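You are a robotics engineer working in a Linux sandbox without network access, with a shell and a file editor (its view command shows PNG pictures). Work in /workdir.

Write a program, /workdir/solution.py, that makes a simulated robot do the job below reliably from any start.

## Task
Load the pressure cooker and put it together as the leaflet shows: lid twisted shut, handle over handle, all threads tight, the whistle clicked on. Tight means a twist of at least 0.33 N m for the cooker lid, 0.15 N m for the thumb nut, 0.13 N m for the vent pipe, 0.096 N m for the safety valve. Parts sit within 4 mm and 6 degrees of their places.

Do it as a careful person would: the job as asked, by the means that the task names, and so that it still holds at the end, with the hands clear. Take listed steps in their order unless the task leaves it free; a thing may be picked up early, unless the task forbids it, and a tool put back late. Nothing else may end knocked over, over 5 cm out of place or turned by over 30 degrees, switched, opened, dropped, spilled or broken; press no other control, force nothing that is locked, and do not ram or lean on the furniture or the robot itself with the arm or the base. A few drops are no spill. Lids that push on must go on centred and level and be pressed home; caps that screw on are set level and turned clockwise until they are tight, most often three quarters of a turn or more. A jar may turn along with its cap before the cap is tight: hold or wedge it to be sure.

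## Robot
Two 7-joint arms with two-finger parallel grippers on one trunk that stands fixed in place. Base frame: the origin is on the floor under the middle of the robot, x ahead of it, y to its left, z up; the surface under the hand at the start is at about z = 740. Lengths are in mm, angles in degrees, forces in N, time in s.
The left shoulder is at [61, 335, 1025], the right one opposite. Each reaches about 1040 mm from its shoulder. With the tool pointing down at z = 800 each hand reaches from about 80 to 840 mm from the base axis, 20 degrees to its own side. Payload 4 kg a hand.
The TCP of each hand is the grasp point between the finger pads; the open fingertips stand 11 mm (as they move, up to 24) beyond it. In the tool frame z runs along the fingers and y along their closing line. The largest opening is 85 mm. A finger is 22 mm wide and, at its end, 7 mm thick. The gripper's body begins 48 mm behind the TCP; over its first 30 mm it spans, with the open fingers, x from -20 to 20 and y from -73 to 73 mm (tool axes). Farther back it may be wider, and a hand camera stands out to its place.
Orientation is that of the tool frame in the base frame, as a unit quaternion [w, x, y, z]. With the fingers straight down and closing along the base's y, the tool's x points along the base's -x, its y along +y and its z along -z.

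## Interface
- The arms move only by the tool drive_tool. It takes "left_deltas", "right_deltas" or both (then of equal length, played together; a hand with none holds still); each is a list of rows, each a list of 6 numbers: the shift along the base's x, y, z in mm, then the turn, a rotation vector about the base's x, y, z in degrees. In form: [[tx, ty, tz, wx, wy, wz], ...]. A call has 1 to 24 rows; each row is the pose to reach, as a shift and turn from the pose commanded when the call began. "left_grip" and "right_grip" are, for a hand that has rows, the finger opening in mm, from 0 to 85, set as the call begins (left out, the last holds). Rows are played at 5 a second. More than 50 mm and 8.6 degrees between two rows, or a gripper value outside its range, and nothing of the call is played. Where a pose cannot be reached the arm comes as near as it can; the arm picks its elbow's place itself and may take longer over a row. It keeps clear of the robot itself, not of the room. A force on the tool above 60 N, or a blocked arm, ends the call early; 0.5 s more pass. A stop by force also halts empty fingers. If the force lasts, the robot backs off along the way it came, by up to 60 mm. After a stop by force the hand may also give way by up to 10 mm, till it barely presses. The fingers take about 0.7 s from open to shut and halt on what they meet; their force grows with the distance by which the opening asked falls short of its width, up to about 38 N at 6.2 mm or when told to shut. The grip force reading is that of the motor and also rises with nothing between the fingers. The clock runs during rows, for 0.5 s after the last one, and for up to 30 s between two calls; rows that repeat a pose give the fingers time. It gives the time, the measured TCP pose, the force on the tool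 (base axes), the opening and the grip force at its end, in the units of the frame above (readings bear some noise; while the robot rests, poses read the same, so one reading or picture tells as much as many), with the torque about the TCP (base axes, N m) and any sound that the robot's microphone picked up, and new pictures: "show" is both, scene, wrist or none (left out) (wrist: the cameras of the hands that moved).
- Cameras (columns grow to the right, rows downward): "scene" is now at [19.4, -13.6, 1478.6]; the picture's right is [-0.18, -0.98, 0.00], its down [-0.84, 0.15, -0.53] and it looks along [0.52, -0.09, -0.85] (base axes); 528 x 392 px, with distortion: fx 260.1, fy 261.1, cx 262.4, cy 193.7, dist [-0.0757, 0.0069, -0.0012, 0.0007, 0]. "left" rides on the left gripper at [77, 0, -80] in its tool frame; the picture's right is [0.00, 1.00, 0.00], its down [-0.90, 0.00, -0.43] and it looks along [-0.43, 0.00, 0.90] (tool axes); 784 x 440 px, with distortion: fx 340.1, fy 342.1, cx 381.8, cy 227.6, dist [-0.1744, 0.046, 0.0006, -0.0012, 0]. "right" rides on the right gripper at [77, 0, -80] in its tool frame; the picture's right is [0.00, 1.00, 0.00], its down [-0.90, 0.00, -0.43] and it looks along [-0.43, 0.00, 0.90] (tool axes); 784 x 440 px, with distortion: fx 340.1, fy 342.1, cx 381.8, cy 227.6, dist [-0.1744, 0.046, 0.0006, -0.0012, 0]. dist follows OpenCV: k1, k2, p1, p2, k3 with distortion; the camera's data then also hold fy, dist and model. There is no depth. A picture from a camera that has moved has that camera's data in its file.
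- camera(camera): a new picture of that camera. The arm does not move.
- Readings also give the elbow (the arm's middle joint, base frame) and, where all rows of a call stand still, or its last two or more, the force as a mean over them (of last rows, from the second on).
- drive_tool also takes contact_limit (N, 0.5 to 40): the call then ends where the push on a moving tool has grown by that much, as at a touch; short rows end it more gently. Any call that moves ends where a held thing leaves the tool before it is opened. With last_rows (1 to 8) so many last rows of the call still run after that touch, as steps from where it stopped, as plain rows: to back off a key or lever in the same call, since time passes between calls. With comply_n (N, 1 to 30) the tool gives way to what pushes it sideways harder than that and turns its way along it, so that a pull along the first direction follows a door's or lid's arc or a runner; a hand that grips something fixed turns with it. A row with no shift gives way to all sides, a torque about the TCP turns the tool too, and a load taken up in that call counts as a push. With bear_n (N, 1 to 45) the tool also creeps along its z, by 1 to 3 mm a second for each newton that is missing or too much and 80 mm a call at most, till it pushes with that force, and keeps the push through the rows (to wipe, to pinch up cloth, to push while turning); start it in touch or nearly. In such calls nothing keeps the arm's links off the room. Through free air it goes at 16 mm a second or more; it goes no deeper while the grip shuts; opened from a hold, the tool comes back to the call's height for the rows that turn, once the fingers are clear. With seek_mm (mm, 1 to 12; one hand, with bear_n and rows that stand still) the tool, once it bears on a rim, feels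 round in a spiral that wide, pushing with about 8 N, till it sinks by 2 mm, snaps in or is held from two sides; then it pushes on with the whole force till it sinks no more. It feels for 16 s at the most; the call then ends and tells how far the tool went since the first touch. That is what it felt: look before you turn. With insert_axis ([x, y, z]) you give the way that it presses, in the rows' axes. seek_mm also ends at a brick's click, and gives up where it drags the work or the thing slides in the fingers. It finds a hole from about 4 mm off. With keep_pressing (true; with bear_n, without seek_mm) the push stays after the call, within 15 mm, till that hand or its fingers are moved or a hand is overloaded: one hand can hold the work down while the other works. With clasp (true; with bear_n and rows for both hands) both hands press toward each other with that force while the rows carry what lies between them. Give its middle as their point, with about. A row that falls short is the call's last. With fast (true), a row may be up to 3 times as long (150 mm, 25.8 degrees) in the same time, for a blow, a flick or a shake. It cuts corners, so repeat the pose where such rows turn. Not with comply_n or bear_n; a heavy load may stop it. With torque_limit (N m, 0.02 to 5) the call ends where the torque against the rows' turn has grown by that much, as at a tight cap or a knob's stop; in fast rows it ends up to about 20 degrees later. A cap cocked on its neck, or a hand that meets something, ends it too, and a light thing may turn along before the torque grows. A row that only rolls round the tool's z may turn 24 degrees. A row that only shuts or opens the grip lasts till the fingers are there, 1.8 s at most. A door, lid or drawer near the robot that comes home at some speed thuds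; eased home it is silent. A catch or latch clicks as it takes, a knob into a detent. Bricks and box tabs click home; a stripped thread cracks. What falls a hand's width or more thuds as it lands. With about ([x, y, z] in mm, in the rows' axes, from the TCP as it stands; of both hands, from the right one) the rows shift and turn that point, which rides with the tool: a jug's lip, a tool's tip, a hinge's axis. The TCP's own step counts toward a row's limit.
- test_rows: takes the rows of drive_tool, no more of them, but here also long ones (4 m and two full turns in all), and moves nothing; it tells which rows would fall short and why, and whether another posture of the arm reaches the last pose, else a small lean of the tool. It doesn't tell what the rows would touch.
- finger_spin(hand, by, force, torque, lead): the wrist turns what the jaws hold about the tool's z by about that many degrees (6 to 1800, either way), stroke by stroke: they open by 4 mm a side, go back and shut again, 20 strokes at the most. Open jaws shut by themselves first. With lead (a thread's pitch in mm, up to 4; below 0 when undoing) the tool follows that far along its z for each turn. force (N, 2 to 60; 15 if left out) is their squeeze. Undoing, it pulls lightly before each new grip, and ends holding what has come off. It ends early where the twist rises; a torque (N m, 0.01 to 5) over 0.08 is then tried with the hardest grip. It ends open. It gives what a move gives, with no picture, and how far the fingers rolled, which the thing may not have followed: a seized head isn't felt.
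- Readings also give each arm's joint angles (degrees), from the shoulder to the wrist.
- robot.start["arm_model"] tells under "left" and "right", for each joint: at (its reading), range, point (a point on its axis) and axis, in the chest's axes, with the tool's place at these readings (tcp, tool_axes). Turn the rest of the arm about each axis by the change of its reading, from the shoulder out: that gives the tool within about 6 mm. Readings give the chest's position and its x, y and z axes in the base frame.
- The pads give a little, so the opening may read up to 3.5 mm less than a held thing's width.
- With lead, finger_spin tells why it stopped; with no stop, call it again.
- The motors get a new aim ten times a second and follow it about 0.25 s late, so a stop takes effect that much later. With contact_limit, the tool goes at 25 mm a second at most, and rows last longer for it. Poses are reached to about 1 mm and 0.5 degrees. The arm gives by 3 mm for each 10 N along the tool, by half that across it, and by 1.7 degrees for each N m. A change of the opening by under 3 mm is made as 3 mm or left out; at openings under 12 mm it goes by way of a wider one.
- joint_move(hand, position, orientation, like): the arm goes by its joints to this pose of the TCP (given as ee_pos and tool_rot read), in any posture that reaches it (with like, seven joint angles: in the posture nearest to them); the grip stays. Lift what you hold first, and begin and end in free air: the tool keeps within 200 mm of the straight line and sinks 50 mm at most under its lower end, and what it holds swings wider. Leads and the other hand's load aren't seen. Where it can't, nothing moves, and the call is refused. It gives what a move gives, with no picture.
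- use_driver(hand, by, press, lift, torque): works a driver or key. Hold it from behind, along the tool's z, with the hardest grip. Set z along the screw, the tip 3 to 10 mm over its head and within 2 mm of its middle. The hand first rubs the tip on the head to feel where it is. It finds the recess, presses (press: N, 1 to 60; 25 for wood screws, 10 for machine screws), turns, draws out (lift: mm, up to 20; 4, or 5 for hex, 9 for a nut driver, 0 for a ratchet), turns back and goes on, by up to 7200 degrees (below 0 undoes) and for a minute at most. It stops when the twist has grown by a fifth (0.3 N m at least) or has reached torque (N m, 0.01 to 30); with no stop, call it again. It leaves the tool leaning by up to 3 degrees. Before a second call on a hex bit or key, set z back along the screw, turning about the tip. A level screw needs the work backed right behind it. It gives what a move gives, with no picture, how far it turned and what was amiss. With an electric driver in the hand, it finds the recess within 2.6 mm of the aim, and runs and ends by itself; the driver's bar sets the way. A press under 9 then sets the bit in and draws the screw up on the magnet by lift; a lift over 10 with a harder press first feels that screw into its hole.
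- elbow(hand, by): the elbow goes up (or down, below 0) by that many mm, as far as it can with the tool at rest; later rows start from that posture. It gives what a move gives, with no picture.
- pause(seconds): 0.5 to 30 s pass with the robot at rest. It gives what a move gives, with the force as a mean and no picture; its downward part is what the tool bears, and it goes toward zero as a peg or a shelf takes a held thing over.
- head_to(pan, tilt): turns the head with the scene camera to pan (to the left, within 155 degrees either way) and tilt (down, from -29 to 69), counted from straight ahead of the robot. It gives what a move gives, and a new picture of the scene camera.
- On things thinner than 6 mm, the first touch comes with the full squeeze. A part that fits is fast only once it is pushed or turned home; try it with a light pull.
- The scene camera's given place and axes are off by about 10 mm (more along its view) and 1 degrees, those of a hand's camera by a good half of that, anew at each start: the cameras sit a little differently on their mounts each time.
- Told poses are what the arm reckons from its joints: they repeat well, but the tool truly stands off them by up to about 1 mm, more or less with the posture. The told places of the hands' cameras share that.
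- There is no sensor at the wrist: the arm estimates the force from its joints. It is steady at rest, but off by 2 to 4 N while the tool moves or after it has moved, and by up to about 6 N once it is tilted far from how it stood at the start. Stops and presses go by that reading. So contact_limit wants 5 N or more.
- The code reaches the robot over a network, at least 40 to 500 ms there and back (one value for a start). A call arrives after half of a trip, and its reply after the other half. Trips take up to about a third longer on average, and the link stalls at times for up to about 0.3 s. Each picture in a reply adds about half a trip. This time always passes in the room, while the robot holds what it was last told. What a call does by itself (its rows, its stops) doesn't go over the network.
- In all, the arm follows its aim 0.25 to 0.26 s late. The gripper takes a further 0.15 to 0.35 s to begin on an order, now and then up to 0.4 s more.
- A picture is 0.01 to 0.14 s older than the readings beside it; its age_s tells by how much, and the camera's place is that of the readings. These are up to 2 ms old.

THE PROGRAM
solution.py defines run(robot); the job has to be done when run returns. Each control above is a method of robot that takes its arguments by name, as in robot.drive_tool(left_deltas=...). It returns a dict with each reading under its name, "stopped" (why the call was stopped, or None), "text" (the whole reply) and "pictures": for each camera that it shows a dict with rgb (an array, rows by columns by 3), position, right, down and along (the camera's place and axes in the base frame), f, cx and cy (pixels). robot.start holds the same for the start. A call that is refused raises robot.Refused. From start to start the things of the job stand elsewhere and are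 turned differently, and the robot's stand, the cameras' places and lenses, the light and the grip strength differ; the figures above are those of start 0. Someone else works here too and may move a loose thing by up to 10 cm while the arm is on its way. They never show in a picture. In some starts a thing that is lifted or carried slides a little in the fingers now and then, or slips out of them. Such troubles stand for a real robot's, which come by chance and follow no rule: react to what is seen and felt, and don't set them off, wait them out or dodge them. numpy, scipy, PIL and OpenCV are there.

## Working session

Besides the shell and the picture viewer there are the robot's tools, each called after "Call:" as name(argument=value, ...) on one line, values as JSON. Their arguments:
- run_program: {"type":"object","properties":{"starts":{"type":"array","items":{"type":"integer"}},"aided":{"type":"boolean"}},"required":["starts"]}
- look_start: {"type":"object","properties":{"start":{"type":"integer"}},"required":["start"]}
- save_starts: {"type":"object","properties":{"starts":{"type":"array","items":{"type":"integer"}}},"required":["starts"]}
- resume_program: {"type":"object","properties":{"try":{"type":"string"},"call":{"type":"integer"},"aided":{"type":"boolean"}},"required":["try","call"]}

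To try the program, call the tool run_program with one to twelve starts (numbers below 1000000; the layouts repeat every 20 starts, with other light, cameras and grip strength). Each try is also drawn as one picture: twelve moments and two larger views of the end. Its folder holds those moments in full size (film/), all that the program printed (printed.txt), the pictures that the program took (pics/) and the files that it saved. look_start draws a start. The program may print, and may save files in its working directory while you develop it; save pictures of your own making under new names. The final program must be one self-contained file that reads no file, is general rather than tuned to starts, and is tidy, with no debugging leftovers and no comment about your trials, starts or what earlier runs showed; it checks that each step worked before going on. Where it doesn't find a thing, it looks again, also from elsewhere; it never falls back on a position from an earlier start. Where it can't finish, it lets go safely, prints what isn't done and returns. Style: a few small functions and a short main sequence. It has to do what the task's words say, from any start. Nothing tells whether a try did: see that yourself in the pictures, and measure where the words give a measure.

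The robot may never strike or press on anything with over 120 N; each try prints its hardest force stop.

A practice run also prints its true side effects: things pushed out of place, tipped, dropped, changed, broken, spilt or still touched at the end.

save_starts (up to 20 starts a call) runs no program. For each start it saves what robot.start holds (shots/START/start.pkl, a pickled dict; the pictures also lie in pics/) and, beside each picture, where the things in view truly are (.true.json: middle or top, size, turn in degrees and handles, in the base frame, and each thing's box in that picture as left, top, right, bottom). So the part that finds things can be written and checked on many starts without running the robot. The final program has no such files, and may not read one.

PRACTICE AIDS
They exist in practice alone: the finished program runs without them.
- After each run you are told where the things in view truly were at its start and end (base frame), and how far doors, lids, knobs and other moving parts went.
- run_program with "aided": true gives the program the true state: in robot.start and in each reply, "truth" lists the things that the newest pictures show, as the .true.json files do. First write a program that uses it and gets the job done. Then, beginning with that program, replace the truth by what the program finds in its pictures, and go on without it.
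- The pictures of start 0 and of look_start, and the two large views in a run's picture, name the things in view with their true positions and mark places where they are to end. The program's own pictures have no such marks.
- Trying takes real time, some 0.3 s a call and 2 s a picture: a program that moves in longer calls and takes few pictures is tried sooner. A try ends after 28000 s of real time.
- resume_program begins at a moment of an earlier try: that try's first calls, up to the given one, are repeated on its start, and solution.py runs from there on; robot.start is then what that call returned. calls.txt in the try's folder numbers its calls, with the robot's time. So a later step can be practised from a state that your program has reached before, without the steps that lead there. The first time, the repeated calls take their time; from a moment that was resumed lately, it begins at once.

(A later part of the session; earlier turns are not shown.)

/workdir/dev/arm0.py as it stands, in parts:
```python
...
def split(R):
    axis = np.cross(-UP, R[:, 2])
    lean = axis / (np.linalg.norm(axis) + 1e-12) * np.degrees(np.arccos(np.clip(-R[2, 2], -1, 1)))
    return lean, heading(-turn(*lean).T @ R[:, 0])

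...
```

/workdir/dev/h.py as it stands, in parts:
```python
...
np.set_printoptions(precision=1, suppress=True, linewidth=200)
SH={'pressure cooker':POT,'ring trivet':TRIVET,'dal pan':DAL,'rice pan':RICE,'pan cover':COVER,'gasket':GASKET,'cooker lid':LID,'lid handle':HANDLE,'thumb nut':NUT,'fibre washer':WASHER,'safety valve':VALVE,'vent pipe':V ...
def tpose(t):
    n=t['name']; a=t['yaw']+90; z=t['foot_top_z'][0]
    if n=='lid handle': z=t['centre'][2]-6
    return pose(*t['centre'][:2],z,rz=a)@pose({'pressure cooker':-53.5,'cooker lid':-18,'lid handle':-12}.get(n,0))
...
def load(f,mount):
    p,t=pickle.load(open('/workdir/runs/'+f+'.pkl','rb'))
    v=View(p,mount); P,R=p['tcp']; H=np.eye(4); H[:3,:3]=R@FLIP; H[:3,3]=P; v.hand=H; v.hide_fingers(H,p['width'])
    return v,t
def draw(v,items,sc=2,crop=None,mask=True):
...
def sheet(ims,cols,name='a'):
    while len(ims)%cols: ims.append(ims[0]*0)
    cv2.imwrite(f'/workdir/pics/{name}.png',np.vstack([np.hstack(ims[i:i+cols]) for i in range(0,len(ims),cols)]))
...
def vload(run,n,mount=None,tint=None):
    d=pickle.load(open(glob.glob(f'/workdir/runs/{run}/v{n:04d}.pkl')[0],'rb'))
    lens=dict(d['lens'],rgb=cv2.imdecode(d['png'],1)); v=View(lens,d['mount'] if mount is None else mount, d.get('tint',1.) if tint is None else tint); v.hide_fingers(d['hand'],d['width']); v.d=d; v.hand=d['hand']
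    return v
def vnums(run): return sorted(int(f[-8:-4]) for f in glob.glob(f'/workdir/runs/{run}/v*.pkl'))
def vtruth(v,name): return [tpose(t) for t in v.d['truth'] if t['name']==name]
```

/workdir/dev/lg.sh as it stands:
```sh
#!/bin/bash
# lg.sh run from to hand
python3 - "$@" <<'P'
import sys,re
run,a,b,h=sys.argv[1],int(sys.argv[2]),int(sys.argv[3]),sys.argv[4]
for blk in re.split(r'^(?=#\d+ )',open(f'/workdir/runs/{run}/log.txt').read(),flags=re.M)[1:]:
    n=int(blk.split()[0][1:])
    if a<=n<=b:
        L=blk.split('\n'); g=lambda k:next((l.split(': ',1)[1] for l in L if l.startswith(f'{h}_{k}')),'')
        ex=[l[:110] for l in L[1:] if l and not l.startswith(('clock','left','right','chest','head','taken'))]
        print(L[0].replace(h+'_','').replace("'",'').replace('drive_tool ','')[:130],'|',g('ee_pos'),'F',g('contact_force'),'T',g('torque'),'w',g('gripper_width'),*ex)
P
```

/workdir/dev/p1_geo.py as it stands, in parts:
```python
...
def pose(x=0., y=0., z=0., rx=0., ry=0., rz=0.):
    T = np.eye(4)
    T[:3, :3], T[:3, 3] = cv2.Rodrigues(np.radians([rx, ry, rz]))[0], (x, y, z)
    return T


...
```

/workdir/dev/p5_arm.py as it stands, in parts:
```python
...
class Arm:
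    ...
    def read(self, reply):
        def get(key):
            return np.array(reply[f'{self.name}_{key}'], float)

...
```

```bash
cd /workdir/dev && sed -n '/== trivet/,/== cover/p' ../runs/043_start159/dev.txt | cut -c1-200; for d in ../runs/0{3[4-9],4*}_start*; do f=$d/dev.txt; [ -f $f ] || continue; c=$(sed -n '/== trivet/,/== cover/p' $f | grep -E 'lower|  inspect' | sed -E 's/.*lower #[0-9]+ (True|False) \[[^ ]* [^ ]* ([^]]*)\].*/L\2/; s/  inspect//; s/\|.*err/e/; s/y[-0-9.]+ //g' | tr '\n' ' ' | tr -s ' ' | cut -c1-220); [ -n "$c" ] && echo "$(basename $d | sed 's/_start/./') $c"; done | tail -38
```

```text
== trivet #38 t74
  measure [40, 42] [350.3 -264.5 744.0] y8.2 t0.0 err [ 0.3 -0.5 -0. ] 0.2 met 1.00 0.96
  picked #47 w 3.5 held [-0.0 53.5 -30.2] y-135.0 t0.0 yaw 143 j7 -50
  #50 held [1.4 53.0 -32.2] y-135.1 t1.3 | [417.2 -76.5 907.2] y84.4 t1.1 err [-0.8 -0.5 -1.8] 0.4 tt1
  track [50] [431.7 -29.4 740.0] y14.2 t0.0 err [-1.4 -0.4  0. ] 0.2 met 0.68
  #52 held [1.2 52.8 -32.2] y-135.1 t1.0 | [430.1 -27.4 880.0] y84.3 t0.3 err [-0.9 -0.4 -2. ] 0.3 tt1
  track [50, 52] [432.0 -29.4 740.0] y13.4 t0.0 err [-1.1 -0.4  0. ] -0.6 met 0.68 0.62
  lower #58 True [432.7 -30.4 759.8] y84.6 t20.7 [-0.5 -0.3  1.8]
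  track [63] [432.0 -29.8 740.0] y14.2 t0.0 err [-1.1 -0.8  0. ] 0.2 met 0.98
  inspect [0.7 1.1 -1.0] y-20.2 t3.2 | [432.4 -28.5 743.0] y-5.9 t3.2 err [-0.6  0.5 -1. ] -0.9
== dal pan #63 t114
  measure [65, 67] [512.3 -268.3 744.0] y0.0 t0.0 err [-0.7 -0.3  0. ] met 1.00 0.97
  picked #72 w 3.5 held [0.0 53.5 -53.8] y165.0 t0.0 yaw -165 j7 -2
  #75 held [0.3 53.0 -53.1] y164.8 t0.2 | [418.3 -75.9 910.5] y24.0 t0.2 err [0.3 0.1 0.5] tt1
  track [75] [432.0 -29.4 740.0] y14.2 t0.0 err [-1.1 -0.5  0. ] 0.2 met 0.74
  #77 held [0.3 52.8 -53.2] y164.7 t0.3 | [431.0 -27.3 879.4] y23.9 t0.3 err [ 0.  -0.3  0.4] tt1
  track [75, 77] [432.1 -29.5 740.0] y13.6 t0.0 err [-1.  -0.6  0. ] -0.4 met 0.79 0.84
  lower #83 False [431.1 -27.3 765.3] y23.8 t13.4 [0.7 1.5 3.4]
  track [91] [432.1 -29.9 740.0] y14.2 t0.0 err [-0.9 -1.   0. ] 0.2 met 0.98
  inspect [-1.2 2.6 1.3] y0.0 t3.6 | [430.3 -27.7 757.3] y14.2 t3.6 err [-0.7  0.3 -1.7] tt4
== rice pan #91 t153
  measure [93, 95] [379.0 -419.8 744.0] y0.0 t0.0 err [0.  0.2 0. ] met 1.00 0.90
  picked #100 w 3.5 held [-0.0 53.5 -53.8] y-180.0 t0.0 yaw 180 j7 3
  #103 held [0.6 52.9 -53.5] y179.8 t0.6 | [416.8 -76.4 910.6] y39.0 t0.9 err [-0.2 -0.4  0.6] tt1
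  track [103] [432.0 -29.7 740.0] y14.2 t0.0 err [-1.1 -0.7  0. ] 0.2 met 0.75
  #105 held [0.4 52.5 -53.0] y179.9 t0.5 | [429.7 -27.9 879.9] y39.0 t0.4 err [-0.3  0.1  0.9] tt1
  track [103, 105] [432.2 -29.6 740.0] y13.7 t0.0 err [-0.9 -0.7  0. ] -0.3 met 0.98 0.85
  lower #111 True [430.7 -28.1 799.2] y39.1 t2.1 [-0.4 -1.7  0.5]
  track [116] [431.8 -29.7 740.1] y14.2 t0.0 err [-0.3 -0.8  0.1] 0.2 met 0.98
  inspect [-1.1 3.1 1.6] y-0.0 t5.0 | [429.9 -27.0 795.7] y14.2 t5.0 err [-1.1  1.  -1.3] tt5
== cover #116 t188
034.84 L759.9 [0.7 -0.5 0.6] t0.8 e [ 0.6 -0.8 0.7] 0.2 L765.2 [2.6 -0.6 -0.4] t0.6 e [ 0.5 -0.2 -0.4] L793.4 [3.0 -1.3 -1.2] t0.5 e [ 0.4 -0.6 -1.1] 
034.86 L759.9 [0.7 -0.3 0.7] t1.1 e [-1.2 -0.2 0.8] -0.1 L765.8 [2.1 -1.3 0.5] t0.4 e [-1.1 0.4 0.6] L793.9 [2.7 -2.3 -0.5] t0.4 e [-1.8 -0.4 -0.4] 
041.106 L759.7 [-0.1 -0.6 0.3] t0.6 e [0.7 1.3 0.3] -1.1 L765.7 [2.1 -1.2 -0.7] t0.7 e [-0.3 1.4 -0.7] L794.6 [1.3 -2.4 -2.2] t0.6 e [-0.3 0.6 -2.2] 
041.71 L760.4 [1.1 -0.1 -0.5] t1.8 e [-0.2 -0.7 -0.4] -1.1 L766.7 [1.6 -1.5 -0.1] t0.8 e [ 0.1 -0.3 -0.1] L793.2 [2.4 -1.8 -1.4] t0.4 e [-0. -0.4 -1.4] 
041.74 L760.7 [1.1 0.0 0.1] t1.7 e [0. 0.1 0.1] -0.5 L766.0 [2.4 -0.6 -0.2] t0.9 e [-0. 0.9 -0.1] L795.1 [2.4 -1.5 -0.7] t0.7 e [-0.3 0.4 -0.7] 
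041.76 L760.6 [0.9 -0.2 -0.3] t0.1 e [ 1.2 0.4 -0.3] -0.1 L766.4 [2.1 -1.6 -0.4] t0.5 e [ 0.9 -0.3 -0.3] L795.8 [2.7 -1.4 -0.9] t1.0 e [ 0.4 1.1 -0.8] 
041.77 L760.0 [0.0 -1.5 -0.1] t2.0 e [-1.2 -0.2 -0.1] -1.2 L766.7 [1.6 -1.8 -0.5] t0.6 e [-0.6 0.5 -0.5] L794.5 [1.4 -1.8 -1.6] t0.9 e [-1. 0.5 -1.6] 
041.79 L760.1 [-0.7 0.1 -4.6] t2.5 e [-1.1 0.8 -4.6] -0.7 L765.5 [1.3 -2.3 -1.0] t0.3 e [-0.3 -1.3 -0.9] L794.1 [1.1 -2.0 -1.0] t1.0 e [-1.3 -0.6 -1. ] 
041.80 L760.3 [0.2 -1.4 -0.0] t1.0 e [-1. 0.6 -0. ] -0.3 L766.0 [1.4 -2.1 -0.5] t0.7 e [-0.7 0.8 -0.5] L795.2 [1.0 -1.7 -1.7] t1.2 e [-1.3 1. -1.7] 
041.81 L759.7 [0.3 -1.0 0.1] t0.9 e [0.6 0.1 0.1] -0.8 L765.4 [1.5 -1.5 -0.2] t0.9 e [ 0.7 0.6 -0.1] L796.1 [2.0 -1.3 -1.3] t0.7 e [ 0.1 1. -1.2] 
041.87 L760.5 [-0.1 0.9 0.0] t0.9 e [-0.7 -0. 0.1] -0.1 L766.8 [0.7 -1.8 0.1] t0.4 e [-0.3 0.2 0.1] L796.2 [0.5 -2.0 -0.9] t0.2 e [-0.7 0.2 -0.8] 
041.88 L759.6 [0.8 -0.5 0.1] t0.6 e [-0.3 0.1 0.1] 0.1 L766.4 [2.1 -1.3 -0.4] t0.6 e [-0.4 0.7 -0.4] L795.4 [0.9 1.3 -1.6] t0.7 e [-0.9 -0.3 -1.5] 
041.92 L759.8 [0.7 0.4 1.6] t0.5 e [-0.3 0.1 1.6] 0.3 L767.6 [2.0 -1.5 0.6] t0.6 e [ 0.6 -1.5 0.6] L796.6 [1.7 -1.5 -1.0] t0.1 e [ 0.4 -1.5 -1. ] 
041.95 L760.2 [0.1 0.5 -2.7] t3.2 e [ 0.1 2.1 -2.7] -0.0 L770.9 [0.7 1.0 -0.3] t0.6 e [ 0.7 0.5 -0.3] L795.5 [0.5 1.6 -0.6] t1.5 e [ 0.1 1.2 -0.5] 
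042.102 L759.7 [-0.6 2.0 -0.9] t2.8 e [-0.9 0.5 -0.9] 0.1 L766.9 [1.4 -1.2 0.1] t0.4 e [-0.3 -0. 0.2] L796.3 [1.9 -0.6 -0.4] t1.0 e [-1.1 0.1 -0.4] 
042.103 L760.8 [-0.3 0.1 -0.3] t0.6 e [ 0.2 0.9 -0.2] -0.7 L765.9 [1.2 -2.1 -0.3] t0.7 e [ 0.7 0.5 -0.3] L794.3 [1.3 -2.7 -1.3] t0.6 e [-0.5 1.3 -1.3] 
042.104 L761.1 [1.3 -0.3 0.5] t1.1 e [ 1.2 -0.5 0.5] -0.1 L766.7 [2.6 -1.1 -0.3] t0.2 e [ 0.2 -0.8 -0.2] L794.5 [2.9 -1.9 -1.1] t0.3 e [ 0.2 -0.6 -1. ] 
042.105 L759.8 [1.3 -0.1 0.2] t0.8 e [ 0.9 -0.7 0.2] 0.5 L766.3 [2.4 -1.1 0.2] t0.5 e [0.1 0.2 0.3] L795.2 [1.2 -1.4 -0.6] t0.9 e [ 0. 0.1 -0.6] 
042.109 L760.4 [0.3 -0.3 -1.4] t2.3 e [-0.7 -0.7 -1.4] -0.4 L766.0 [2.0 -1.4 -0.3] t0.6 e [ 0.7 -0.2 -0.2] L795.5 [2.3 -1.9 -1.1] t0.4 e [-0.2 -0.2 -1.1] 
042.110 L760.3 [1.1 -0.5 1.0] t0.6 e [1.6 0.2 1. ] -0.8 L766.9 [2.8 -1.4 0.3] t0.9 e [1.5 0.3 0.4] L794.7 [2.9 -1.6 -0.8] t0.9 e [ 1.6 0. -0.7] 
042.113 L759.6 [0.0 -0.8 0.1] t0.8 e [-0.8 0.2 0.1] 1.0 L766.1 [0.3 -0.3 -0.7] t0.6 e [-0.5 -0.3 -0.7] L795.3 [0.9 -1.4 -0.7] t0.6 e [-0.4 0.3 -0.7] 
042.118 L762.1 [-0.8 -0.8 0.4] t1.3 e [-0.6 0.3 0.4] -0.2 L767.2 [0.7 -2.3 -0.0] t0.2 e [0. 0.3 0. ] L796.3 [0.7 -1.6 -1.0] t1.0 e [-1.2 -0.1 -0.9] 
042.120 L760.8 [0.5 -1.4 -0.5] t1.1 e [-0.1 -0.3 -0.5] -0.2 L765.9 [1.6 -2.1 -0.9] t0.6 e [ 0.1 1.2 -0.9] L794.7 [1.4 -1.7 -1.3] t1.4 e [-0.9 0.8 -1.3] 
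042.127 L759.3 [0.5 -0.0 0.4] t1.1 e [-1.4 0.5 0.4] 1.3 L766.2 [1.6 -1.9 -0.6] t0.6 e [-1. -0.3 -0.5] L795.5 [1.7 -1.7 -1.8] t0.6 e [-2.2 0.1 -1.8] 
042.135 L764.9 [0.8 1.1 -3.1] t2.7 e [ 0.1 0.9 -3.1] -0.9 L765.4 [1.8 -1.1 -0.9] t0.5 e [ 1.1 0.1 -0.9] L795.1 [2.0 -1.7 -0.9] t1.5 e [ 0.6 0.6 -0.9] 
042.81 L760.8 [1.1 -0.6 0.4] t1.1 e [1.4 0. 0.4] 0.1 L768.2 [1.9 -1.7 -0.0] t0.8 e [1.2 0.7 0. ] L795.1 [1.3 -0.9 -1.1] t0.9 e [ 0.5 1. -1. ] 
043.104 L759.3 [0.9 0.8 -0.8] t0.4 e [-0. 0.3 -0.8] 0.2 L768.2 [2.0 0.4 -0.0] t0.3 e [ 0.9 -0.1 0. ] L795.6 [1.2 -0.1 -0.7] t0.5 e [-0.3 -0.6 -0.6] 
043.118 L761.0 [-0.3 -0.7 0.2] t2.1 e [-1.4 -0.4 0.2] -1.3 L767.2 [1.3 -1.5 0.3] t0.4 e [-0.5 0.1 0.3] L797.3 [1.0 -1.5 -0.7] t0.7 e [-1. 0.3 -0.7] 
043.120 L760.2 [1.0 -0.6 0.0] t1.5 e [-0.7 0.4 0. ] -0.6 L765.5 [1.4 -2.3 -0.6] t0.3 e [-0.3 0.4 -0.6] L794.6 [1.2 -1.0 -0.9] t1.5 e [-0.4 1.5 -0.9] 
043.141 L760.7 [0.8 -0.5 0.2] t0.8 e [-0.9 0.5 0.2] -0.2 L770.6 [1.1 -0.1 -0.3] t0.8 e [-0.7 1.4 -0.2] L795.5 [1.4 -1.1 -1.3] t0.7 e [-0.6 0.8 -1.3] 
043.142 L760.1 [-0.3 -1.8 0.5] t1.4 e [ 0.5 -0.7 0.5] 0.4 L766.1 [1.5 -2.3 -0.5] t0.7 e [ 0.5 0.4 -0.5] L793.9 [1.1 -2.9 -1.2] t1.5 e [-0.5 1. -1.1] 
043.143 L759.8 [1.0 -0.7 -0.4] t1.3 e [-1.2 0.1 -0.4] -0.6 L766.3 [1.8 -2.2 -1.1] t0.4 e [-0.6 0.6 -1.1] L794.9 [1.3 -2.7 -1.4] t1.2 e [-1.5 0.5 -1.4] 
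043.146 L759.6 [1.4 -0.6 0.0] t0.9 e [0.7 1.3 0. ] -0.2 L766.0 [1.2 -0.2 -0.5] t0.7 e [ 1.3 1.9 -0.4] L796.0 [1.2 -1.2 -2.4] t0.6 e [ 0.1 1.1 -2.4] 
043.148 L760.0 [-0.1 0.1 0.4] t1.7 e [-0.1 -1.5 0.4] -0.4 L766.9 [2.2 -0.6 -0.2] t0.6 e [ 0.1 -0.7 -0.1] L794.2 [2.6 -1.8 -1.3] t1.0 e [-1.2 -0.8 -1.2] 
043.151 L760.7 [0.7 -0.8 -0.6] t0.9 e [-0.7 -0.3 -0.5] 0.0 L766.2 [1.8 -2.0 -0.3] t0.7 e [-0.1 -0.5 -0.2] L795.4 [1.7 -2.3 -1.9] t0.2 e [-1.2 -0.4 -1.9] 
043.153 L760.0 [0.7 -0.1 -0.6] t1.3 e [-1.5 1.8 -0.6] -0.6 L765.7 [1.4 -2.3 -0.7] t0.4 e [-1.2 1.3 -0.7] L794.6 [1.1 -2.0 -1.4] t1.2 e [-1.9 2. -1.4] 
043.156 L761.2 [1.0 -0.9 0.3] t0.9 e [0.4 0. 0.3] -0.5 L765.6 [2.3 -1.4 -0.9] t0.6 e [ 0.5 0.3 -0.9] L795.0 [1.9 -1.5 -1.5] t0.5 e [ 0.1 0.5 -1.5] 
043.159 L759.8 [0.7 1.1 -1.0] t3.2 e [-0.6 0.5 -1. ] -0.9 L765.3 [-1.2 2.6 1.3] t3.6 e [-0.7 0.3 -1.7] tt4 L799.2 [-1.1 3.1 1.6] t5.0 e [-1.1 1. -1.3] tt5 
```

```bash
cd /workdir/dev && ./lg.sh 043_start159 78 90 right | cut -c1-250; echo; ./lg.sh 041_start79 78 90 right | cut -c1-250;  for d in ../runs/04*_start*; do sed -n '/== dal/,/== rice/p' $d/dev.txt | grep lower | cut -c1-90; done | awk '{print $3}' | sort | uniq -c
```

```text
#78 {contact_limit: 8, deltas: ([0.3, -0.1, -33.3, -0.1, 0.0, 0.0], 2)} | [398.3, 13.8, 900.2] F [0.0, 0.7, -1.5] T [0.02, 0.02, 0.03] w 3.5
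#79 {contact_limit: 8, deltas: ([9.3, -11.3, -60.7, 10.0, 8.3, 0.0], 7)} | [407.4, 2.4, 839.5] F [-0.4, -1.0, -1.6] T [0.3, -0.07, 0.07] w 3.5
#80 {deltas: ([0.0, 0.0, 0.0, 0.0, 0.0, -0.0], 2)} | [407.4, 2.5, 839.8] F [-0.5, -0.9, -1.9] T [0.28, -0.06, 0.08] w 3.5
#81 {deltas: ([0.4, -0.5, -0.5, -0.0, -0.0, 0.0], 1)} | [408.7, 1.5, 839.4] F [0.2, 0.9, -2.4] T [0.01, 0.07, 0.09] w 3.5
#82 {deltas: ([-0.9, 0.5, -0.1, -0.0, -0.0, -0.0], 1)} | [407.0, 1.5, 838.3] F [1.2, 1.0, -0.6] T [-0.02, 0.19, 0.11] w 3.5
#83 {contact_limit: 5, deltas: ([0.0, 0.0, -11.0, -0.0, -0.0, 0.0], 6)} | [406.9, 3.2, 829.4] F [0.7, 1.5, 3.4] T [0.06, 0.29, 0.17] w 3.5
#84 {deltas: ([1.9, -2.3, 0.0, 0.0, 0.0, 0.0], 3), grip: 13.0} | [408.1, 0.9, 828.2] F [-0.6, 1.3, 1.4] T [0.18, 0.15, 0.07] w 13.2
#85 {contact_limit: 8, deltas: ([-1.6, 1.6, -0.5, 3.1, 2.3, -0.1], 2)} | [407.5, 1.1, 827.6] F [2.4, 1.2, 0.5] T [-0.06, 0.3, 0.14] w 12.7
#86 {contact_limit: 8, deltas: ([-2.0, 2.5, -8.6, 3.2, 2.6, 0.0], 3)} | [405.7, 4.3, 818.7] F [0.9, 1.2, -0.9] T [0.01, 0.07, 0.18] w 12.7
#87 {contact_limit: 8, deltas: ([-1.6, 2.0, -8.7, 3.1, 2.5, -0.0], 3)} | [403.7, 5.8, 810.0] F [2.6, 0.2, 0.0] T [0.13, 0.28, 0.15] w 12.7
#88 {deltas: ([8.1, -9.8, 27.2, -0.0, -0.0, 0.0], 3)} | [411.7, -3.8, 838.2] F [0.8, -0.3, -0.7] T [0.07, 0.23, 0.14] w 12.7
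#89 {deltas: ([19.5, -23.6, 122.8, -19.3, -15.9, -0.0], 5)} | [431.3, -27.8, 960.7] F [-0.1, -1.1, -1.1] T [0.29, -0.08, 0.04] w 12.7
#90 {deltas: ([25.2, 2.4, 68.4, 0.0, 0.0, 64.2], 11), grip: 85.0} | [456.7, -24.7, 1028.4] F [-0.7, -1.2, -2.0] T [0.21, -0.23, 0.09] w 84.8

#78 {contact_limit: 8, deltas: ([9.4, -11.4, -60.2, 10.0, 8.3, 0.0], 7)} | [405.5, -0.0, 839.6] F [1.0, 0.5, -1.5] T [0.02, 0.33, 0.01] w 4.0
#79 {deltas: ([0.0, 0.0, 0.0, 0.0, 0.0, -0.0], 2)} | [405.4, 0.1, 839.9] F [1.6, 0.6, -2.0] T [0.06, 0.33, 0.07] w 4.0
#80 {deltas: ([0.3, -0.2, -0.1, -0.0, -0.0, 0.0], 1)} | [405.4, 0.1, 840.0] F [1.7, 0.6, -2.0] T [0.07, 0.35, 0.08] w 4.0
#81 {deltas: ([0.3, -0.2, -0.2, -0.0, -0.0, -0.0], 1)} | [406.2, -0.9, 839.4] F [0.6, -0.4, -2.7] T [0.24, 0.23, -0.02] w 4.0
#82 {contact_limit: 5, deltas: ([0.0, 0.0, -11.0, -0.0, -0.0, 0.0], 6)} | [406.8, -0.6, 829.7] F [0.5, -1.1, 1.0] T [-0.01, -0.07, 0.15] w 4.0
#83 {deltas: ([1.9, -2.3, 0.0, 0.0, 0.0, 0.0], 3), grip: 13.0} | [407.5, -2.3, 828.1] F [-1.5, 1.3, 0.7] T [0.15, -0.01, 0.14] w 13.2
#84 {contact_limit: 8, deltas: ([-0.9, 2.3, -1.4, 3.3, 2.5, -0.0], 3)} | [407.0, -0.8, 827.9] F [-0.5, -1.5, -0.1] T [0.39, 0.04, -0.06] w 12.8
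#85 {contact_limit: 8, deltas: ([-2.0, 2.5, -8.6, 3.2, 2.6, -0.0], 3)} | [405.3, 2.3, 818.7] F [-1.1, 0.8, -0.2] T [0.0, -0.1, -0.03] w 12.8
#86 {contact_limit: 8, deltas: ([-1.6, 2.0, -8.7, 3.1, 2.5, 0.0], 3)} | [403.7, 4.0, 809.9] F [-0.3, 0.3, -1.2] T [0.15, 0.11, -0.13] w 12.8
#87 {deltas: ([8.1, -9.8, 27.2, -0.0, -0.0, -0.0], 3)} | [412.4, -5.3, 837.5] F [-0.3, -0.1, 0.7] T [0.12, 0.09, -0.17] w 12.8
#88 {deltas: ([19.5, -23.6, 122.8, -19.3, -15.9, 0.0], 5)} | [431.3, -29.3, 960.3] F [0.9, -0.6, -1.1] T [0.2, 0.15, 0.02] w 12.8
#89 {deltas: ([25.9, 3.5, 68.4, 0.0, 0.0, 64.6], 11), grip: 85.0} | [456.7, -25.9, 1028.4] F [1.7, -0.3, 1.0] T [0.13, 0.23, 0.02] w 85.2
#90 camera {camera: right} |  F  T  w 
     25 False
     11 True
```

```bash
cd /workdir/dev && cat > t1.py <<'E'
exec(open('h.py').read())
ims=[]
for run,n in (('043_start159',63),('043_start159',91),('043_start159',116),('043_start159',169),('041_start79',63),('041_start79',91)):
    ns=vnums(run); n=min(ns,key=lambda k:abs(k-n))
    v=vload(run,n)
    P=vtruth(v,'pressure cooker')[0]
    im=draw(v,[],sc=3,crop=(P[:3,3]+[0,0,60],(620,620)),mask=False)
    cv2.putText(im,run[-6:]+' '+str(n),(10,30),0,1,(0,255,255),2)
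    ims.append(im)
    print(run,n,P[:3,3],[(t['name'],t['centre'],t.get('tilt')) for t in v.d['truth'] if t['name'] in('ring trivet','dal pan','rice pan','pan cover')])
sheet(ims,3)
E
python3 t1.py
```

```text
043_start159 63 [433.1 -28.9 740. ] [('ring trivet', [433.0, -29.0, 752.0], 0), ('dal pan', [513.0, -268.0, 765.0], 0), ('rice pan', [379.0, -420.0, 765.0], 0), ('pan cover', [332.0, 239.0, 757.0], 0)]
043_start159 91 [433.1 -28.9 740. ] [('ring trivet', [433.0, -30.0, 752.0], 0), ('dal pan', [431.0, -28.0, 780.0], 4), ('rice pan', [379.0, -420.0, 765.0], 0), ('pan cover', [332.0, 239.0, 757.0], 0)]
043_start159 116 [432.1 -28.9 740. ] [('ring trivet', [432.0, -29.0, 752.0], 0), ('dal pan', [430.0, -27.0, 780.0], 5), ('rice pan', [431.0, -28.0, 818.0], 5), ('pan cover', [332.0, 239.0, 757.0], 0)]
043_start159 169 [432.1 -28.9 740. ] [('ring trivet', [431.0, -29.0, 752.0], 0), ('dal pan', [429.0, -26.0, 780.0], 5), ('rice pan', [430.0, -28.0, 818.0], 5), ('pan cover', [431.0, -29.0, 847.0], 5)]
041_start79 63 [433.1 -28.9 740. ] [('ring trivet', [432.0, -31.0, 752.0], 0), ('dal pan', [513.0, -268.0, 765.0], 0), ('rice pan', [379.0, -420.0, 765.0], 0), ('pan cover', [332.0, 239.0, 757.0], 0)]
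041_start79 90 [433.1 -28.9 740. ] [('ring trivet', [433.0, -31.0, 752.0], 0), ('dal pan', [434.0, -31.0, 777.0], 0), ('rice pan', [379.0, -420.0, 765.0], 0), ('pan cover', [332.0, 239.0, 757.0], 0)]
```

View /workdir/pics/a.png

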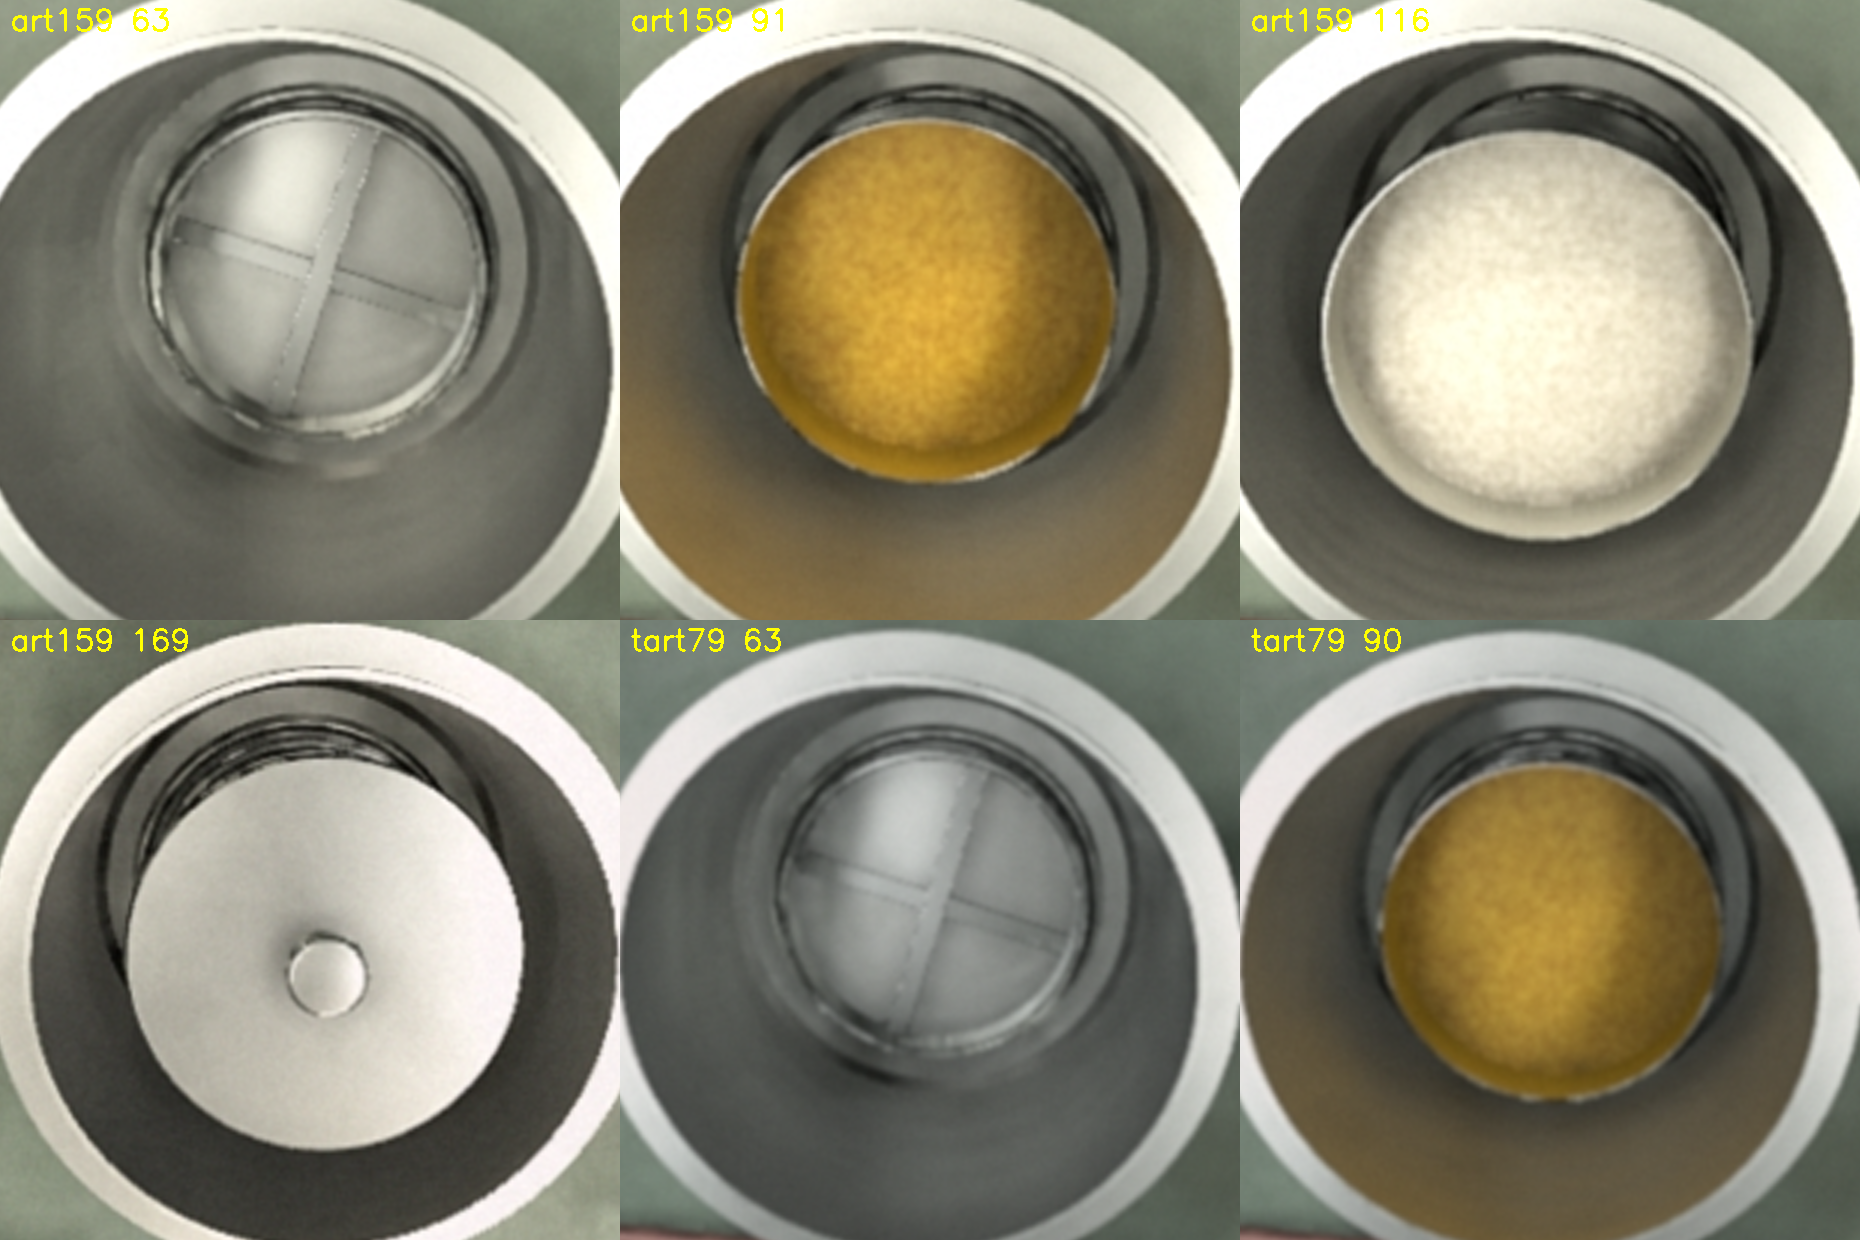

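```bash
cd /workdir/dev && cat > t2.py <<'E'
exec(open('h.py').read())
import re,sys
def last_truth(run):
    out={}
    for n in vnums(run):
        if n>200: break
        d=pickle.load(open(f'/workdir/runs/{run}/v{n:04d}.pkl','rb'))
        t={x['name']:x for x in d['truth']}
        if 'pressure cooker' not in t: continue
        P=tpose(t['pressure cooker'])
        ins={k:np.array(t[k]['centre'])-P[:3,3] for k in ('ring trivet','dal pan','rice pan','pan cover') if k in t and norm(np.array(t[k]['centre'][:2])-P[:2,3])<10}
        zs={'ring trivet':12,'dal pan':37,'rice pan':75,'pan cover':105}
        for k,v in ins.items():
            if v[2]<zs[k]+5: out.setdefault(k,[]).append(np.r_[v-[0,0,zs[k]],t[k]['tilt']])
        far=P[:2,3]-[61,-335]
    return out,P
R=[]
for run in sorted(r.split('/')[-1] for p in sys.argv[1:] for r in glob.glob('/workdir/runs/'+p+'_start*')):
    o,P=last_truth(run)
    if 'dal pan' not in o: continue
    b=np.degrees(np.arctan2(P[1,3]+335,P[0,3]-61))+180
    M=pose(rz=-b)[:2,:2]
    row=[np.r_[M@np.mean(o[k],0)[:2],np.mean(o[k],0)[2:]] if k in o else np.full(4,np.nan) for k in ('ring trivet','dal pan','rice pan','pan cover')]
    R.append(row); print(run[:3],run[9:].rjust(3),*row)
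R=np.array(R); print(np.nanmean(R,0)); print(np.nanstd(R,0)); print('max xy',np.nanmax(norm(R[...,:2],axis=2),0)); print('rel',np.nanmean(np.diff(R,axis=1),0),np.nanmax(norm(np.diff(R,axis=1)[...,:2],axis=2),0))
E
python3 t2.py 041 042 043
```

```text
041 106 [1.  1.1 0.  0. ] [0.8 2.6 0.  0. ] [1.1 2.4 0.  0. ] [1.8 1.6 0.  0. ]
041  71 [-0.9  1.3  0.   0. ] [-0.2  2.3  0.   0. ] [-0.5  2.4  0.   0. ] [-0.3  2.2  0.   0. ]
041  74 [0.  0.8 0.  0. ] [-0.4  2.9  0.   0. ] [-0.4  3.3  0.   0. ] [-0.3  1.9  0.   0. ]
041  76 [0.6 0.7 0.  0. ] [0.5 2.1 0.  0. ] [-0.   3.1  0.   0. ] [-0.9  1.9  0.   0. ]
041  77 [0.3 0.5 0.  0. ] [0.8 1.5 0.  0. ] [0.7 1.5 0.  0. ] [1.6 0.9 0.  0. ]
041  79 [1.1 1.  0.  0. ] [0.2 2.6 0.  0. ] [0.  2.8 0.  0. ] [0.4 2.1 0.  0. ]
041  80 [0.5 1.5 0.  0. ] [0.1 2.8 0.  0. ] [0.1 1.9 0.  0. ] [1.1 0.6 0.  0. ]
041  81 [0.3 0.9 0.  0. ] [0.7 1.9 0.  0. ] [-0.1  2.4  0.   0. ] [0.7 1.9 0.  0. ]
041  87 [-0.   0.4  0.   0. ] [0.7 1.6 0.  0. ] [0.7 1.6 0.  0. ] [1.2 2.4 0.  0. ]
041  88 [0.2 1.2 0.  0. ] [-0.9  1.3  0.   0. ] [-1.9  0.   0.   0. ] [-1.8  0.   0.   0. ]
041  92 [-0.2  1.4  0.   0. ] [-1.   2.1  0.   0. ] [-0.1  2.4  0.   0. ] [1.2 1.9 0.  0. ]
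041  95 [-0.1 -0.4  0.   0. ] [-0.3 -0.6  0.   0. ] [-0.2 -0.4  0.   0. ] [-0.9  0.   0.   0. ]
042 102 [0.1 0.9 0.  0. ] [-0.5  1.9  0.   0. ] [-1.4  1.4  0.   0. ] [-0.4  0.7  0.   0. ]
042 103 [0.5 1.3 0.  0. ] [1.1 2.5 0.  0. ] [1. 4. 0. 0.] [0.4 3.3 0.  0. ]
042 104 [-0.6  0.8  0.   0. ] [-0.6  2.3  0.   0. ] [-0.2  3.   0.   0. ] [-0.7  2.5  0.   0. ]
042 105 [-0.4  1.5  0.   0. ] [0.1 2.6 0.  0. ] [-0.1  2.1  0.   0. ] [0.3 1.1 0.  0. ]
042 109 [0.6 0.9 0.  0. ] [0.9 2.3 0.  0. ] [-0.4  2.3  0.   0. ] [-1.3  1.6  0.   0. ]
042 110 [-0.1  0.4  0.   0. ] [-0.9  2.5  0.   0. ] [-0.9  2.5  0.   0. ] [-1.6  1.8  0.   0. ]
042 113 [1.1 0.7 0.  0. ] [0.5 0.1 0.  0. ] [1.6 1.5 0.  0. ] [1.2 0.9 0.  0. ]
042 118 [0.8 0.7 0.  0. ] [1.2 1.6 0.  0. ] [-0.   1.5  0.   0. ] [0.7 1.1 0.  0. ]
042 120 [0.4 1.3 0.  0. ] [0.2 2.7 0.  0. ] [0.  2.6 0.  0. ] [0.3 1.2 0.  0. ]
042 127 [0.5 1.4 0.  0. ] [0.3 2.7 0.  0. ] [0.1 3.  0.  0. ] [0.6 1.5 0.  0. ]
042 135 [-0.3  0.6  0.   0. ] [-0.4  2.   0.   0. ] [0.1 2.9 0.  0. ] [-0.6  2.   0.   0. ]
042  81 [-0.2  0.1  0.   0. ] [0.8 1.8 0.  0. ] [-0.1  0.5  0.   0. ] [ 0.5 -0.3  0.   0. ]
043 104 [-0.3  0.6  0.   0. ] [-0.8  1.3  0.   0. ] [-0.8  1.3  0.   0. ] [-0.6  1.6  0.   0. ]
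043 118 [0.  0.2 0.  0. ] [-0.2  1.5  0.   0. ] [-0.2  1.5  0.   0. ] [0.5 0.7 0.  0. ]
043 120 [-0.2  1.   0.   0. ] [0.4 2.1 0.  0. ] [0.5 1.9 0.  0. ] [0.7 1.7 0.  0. ]
043 141 [0.3 1.6 0.  0. ] [0.1 1.  0.  0. ] [-0.1  2.4  0.   0. ] [0.6 1.8 0.  0. ]
043 142 [1.1 1.2 0.  0. ] [0.5 2.3 0.  0. ] [0.8 3.7 0.  0. ] [1.3 2.8 0.  0. ]
043 143 [-0.6  0.7  0.   0. ] [-0.5  1.9  0.   0. ] [-0.   2.6  0.   0. ] [0.2 1.3 0.  0. ]
043 146 [0.3 0.6 0.  0. ] [0.4 0.5 0.  0. ] [0.3 1.8 0.  0. ] [0.4 1.6 0.  0. ]
043 148 [-0.   0.7  0.   0. ] [-0.3  2.4  0.   0. ] [0.2 3.4 0.  0. ] [-0.2  2.7  0.   0. ]
043 151 [-0.1  1.   0.   0. ] [-0.2  2.3  0.   0. ] [-0.5  2.5  0.   0. ] [0.6 1.7 0.  0. ]
043 153 [0.7 1.  0.  0. ] [1.  2.2 0.  0. ] [1.  2.2 0.  0. ] [1.1 2.3 0.  0. ]
043 156 [0.7 0.7 0.  0. ] [0.5 2.1 0.  0. ] [0.5 2.1 0.  0. ] [-0.1  1.4  0.   0. ]
043 159 [ 0.4 -0.1  0.   0. ] [ 0.5 -3.2  3.   4.8] [ 0.6 -1.7  3.   5. ] [ 0.9 -0.6  2.   5. ]
[[0.2 0.8 0.  0. ]
 [0.1 1.8 0.1 0.1]
 [0.  2.1 0.1 0.1]
 [0.2 1.5 0.1 0.1]]
[[0.5 0.4 0.  0. ]
 [0.6 1.1 0.5 0.8]
 [0.7 1.1 0.5 0.8]
 [0.9 0.9 0.3 0.8]]
max xy [1.6 3.2 4.1 3.3]
rel [[-0.1  1.   0.1  0.1]
 [-0.1  0.3  0.   0. ]
 [ 0.2 -0.6 -0.   0. ]] [3.1 1.8 1.6]
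```

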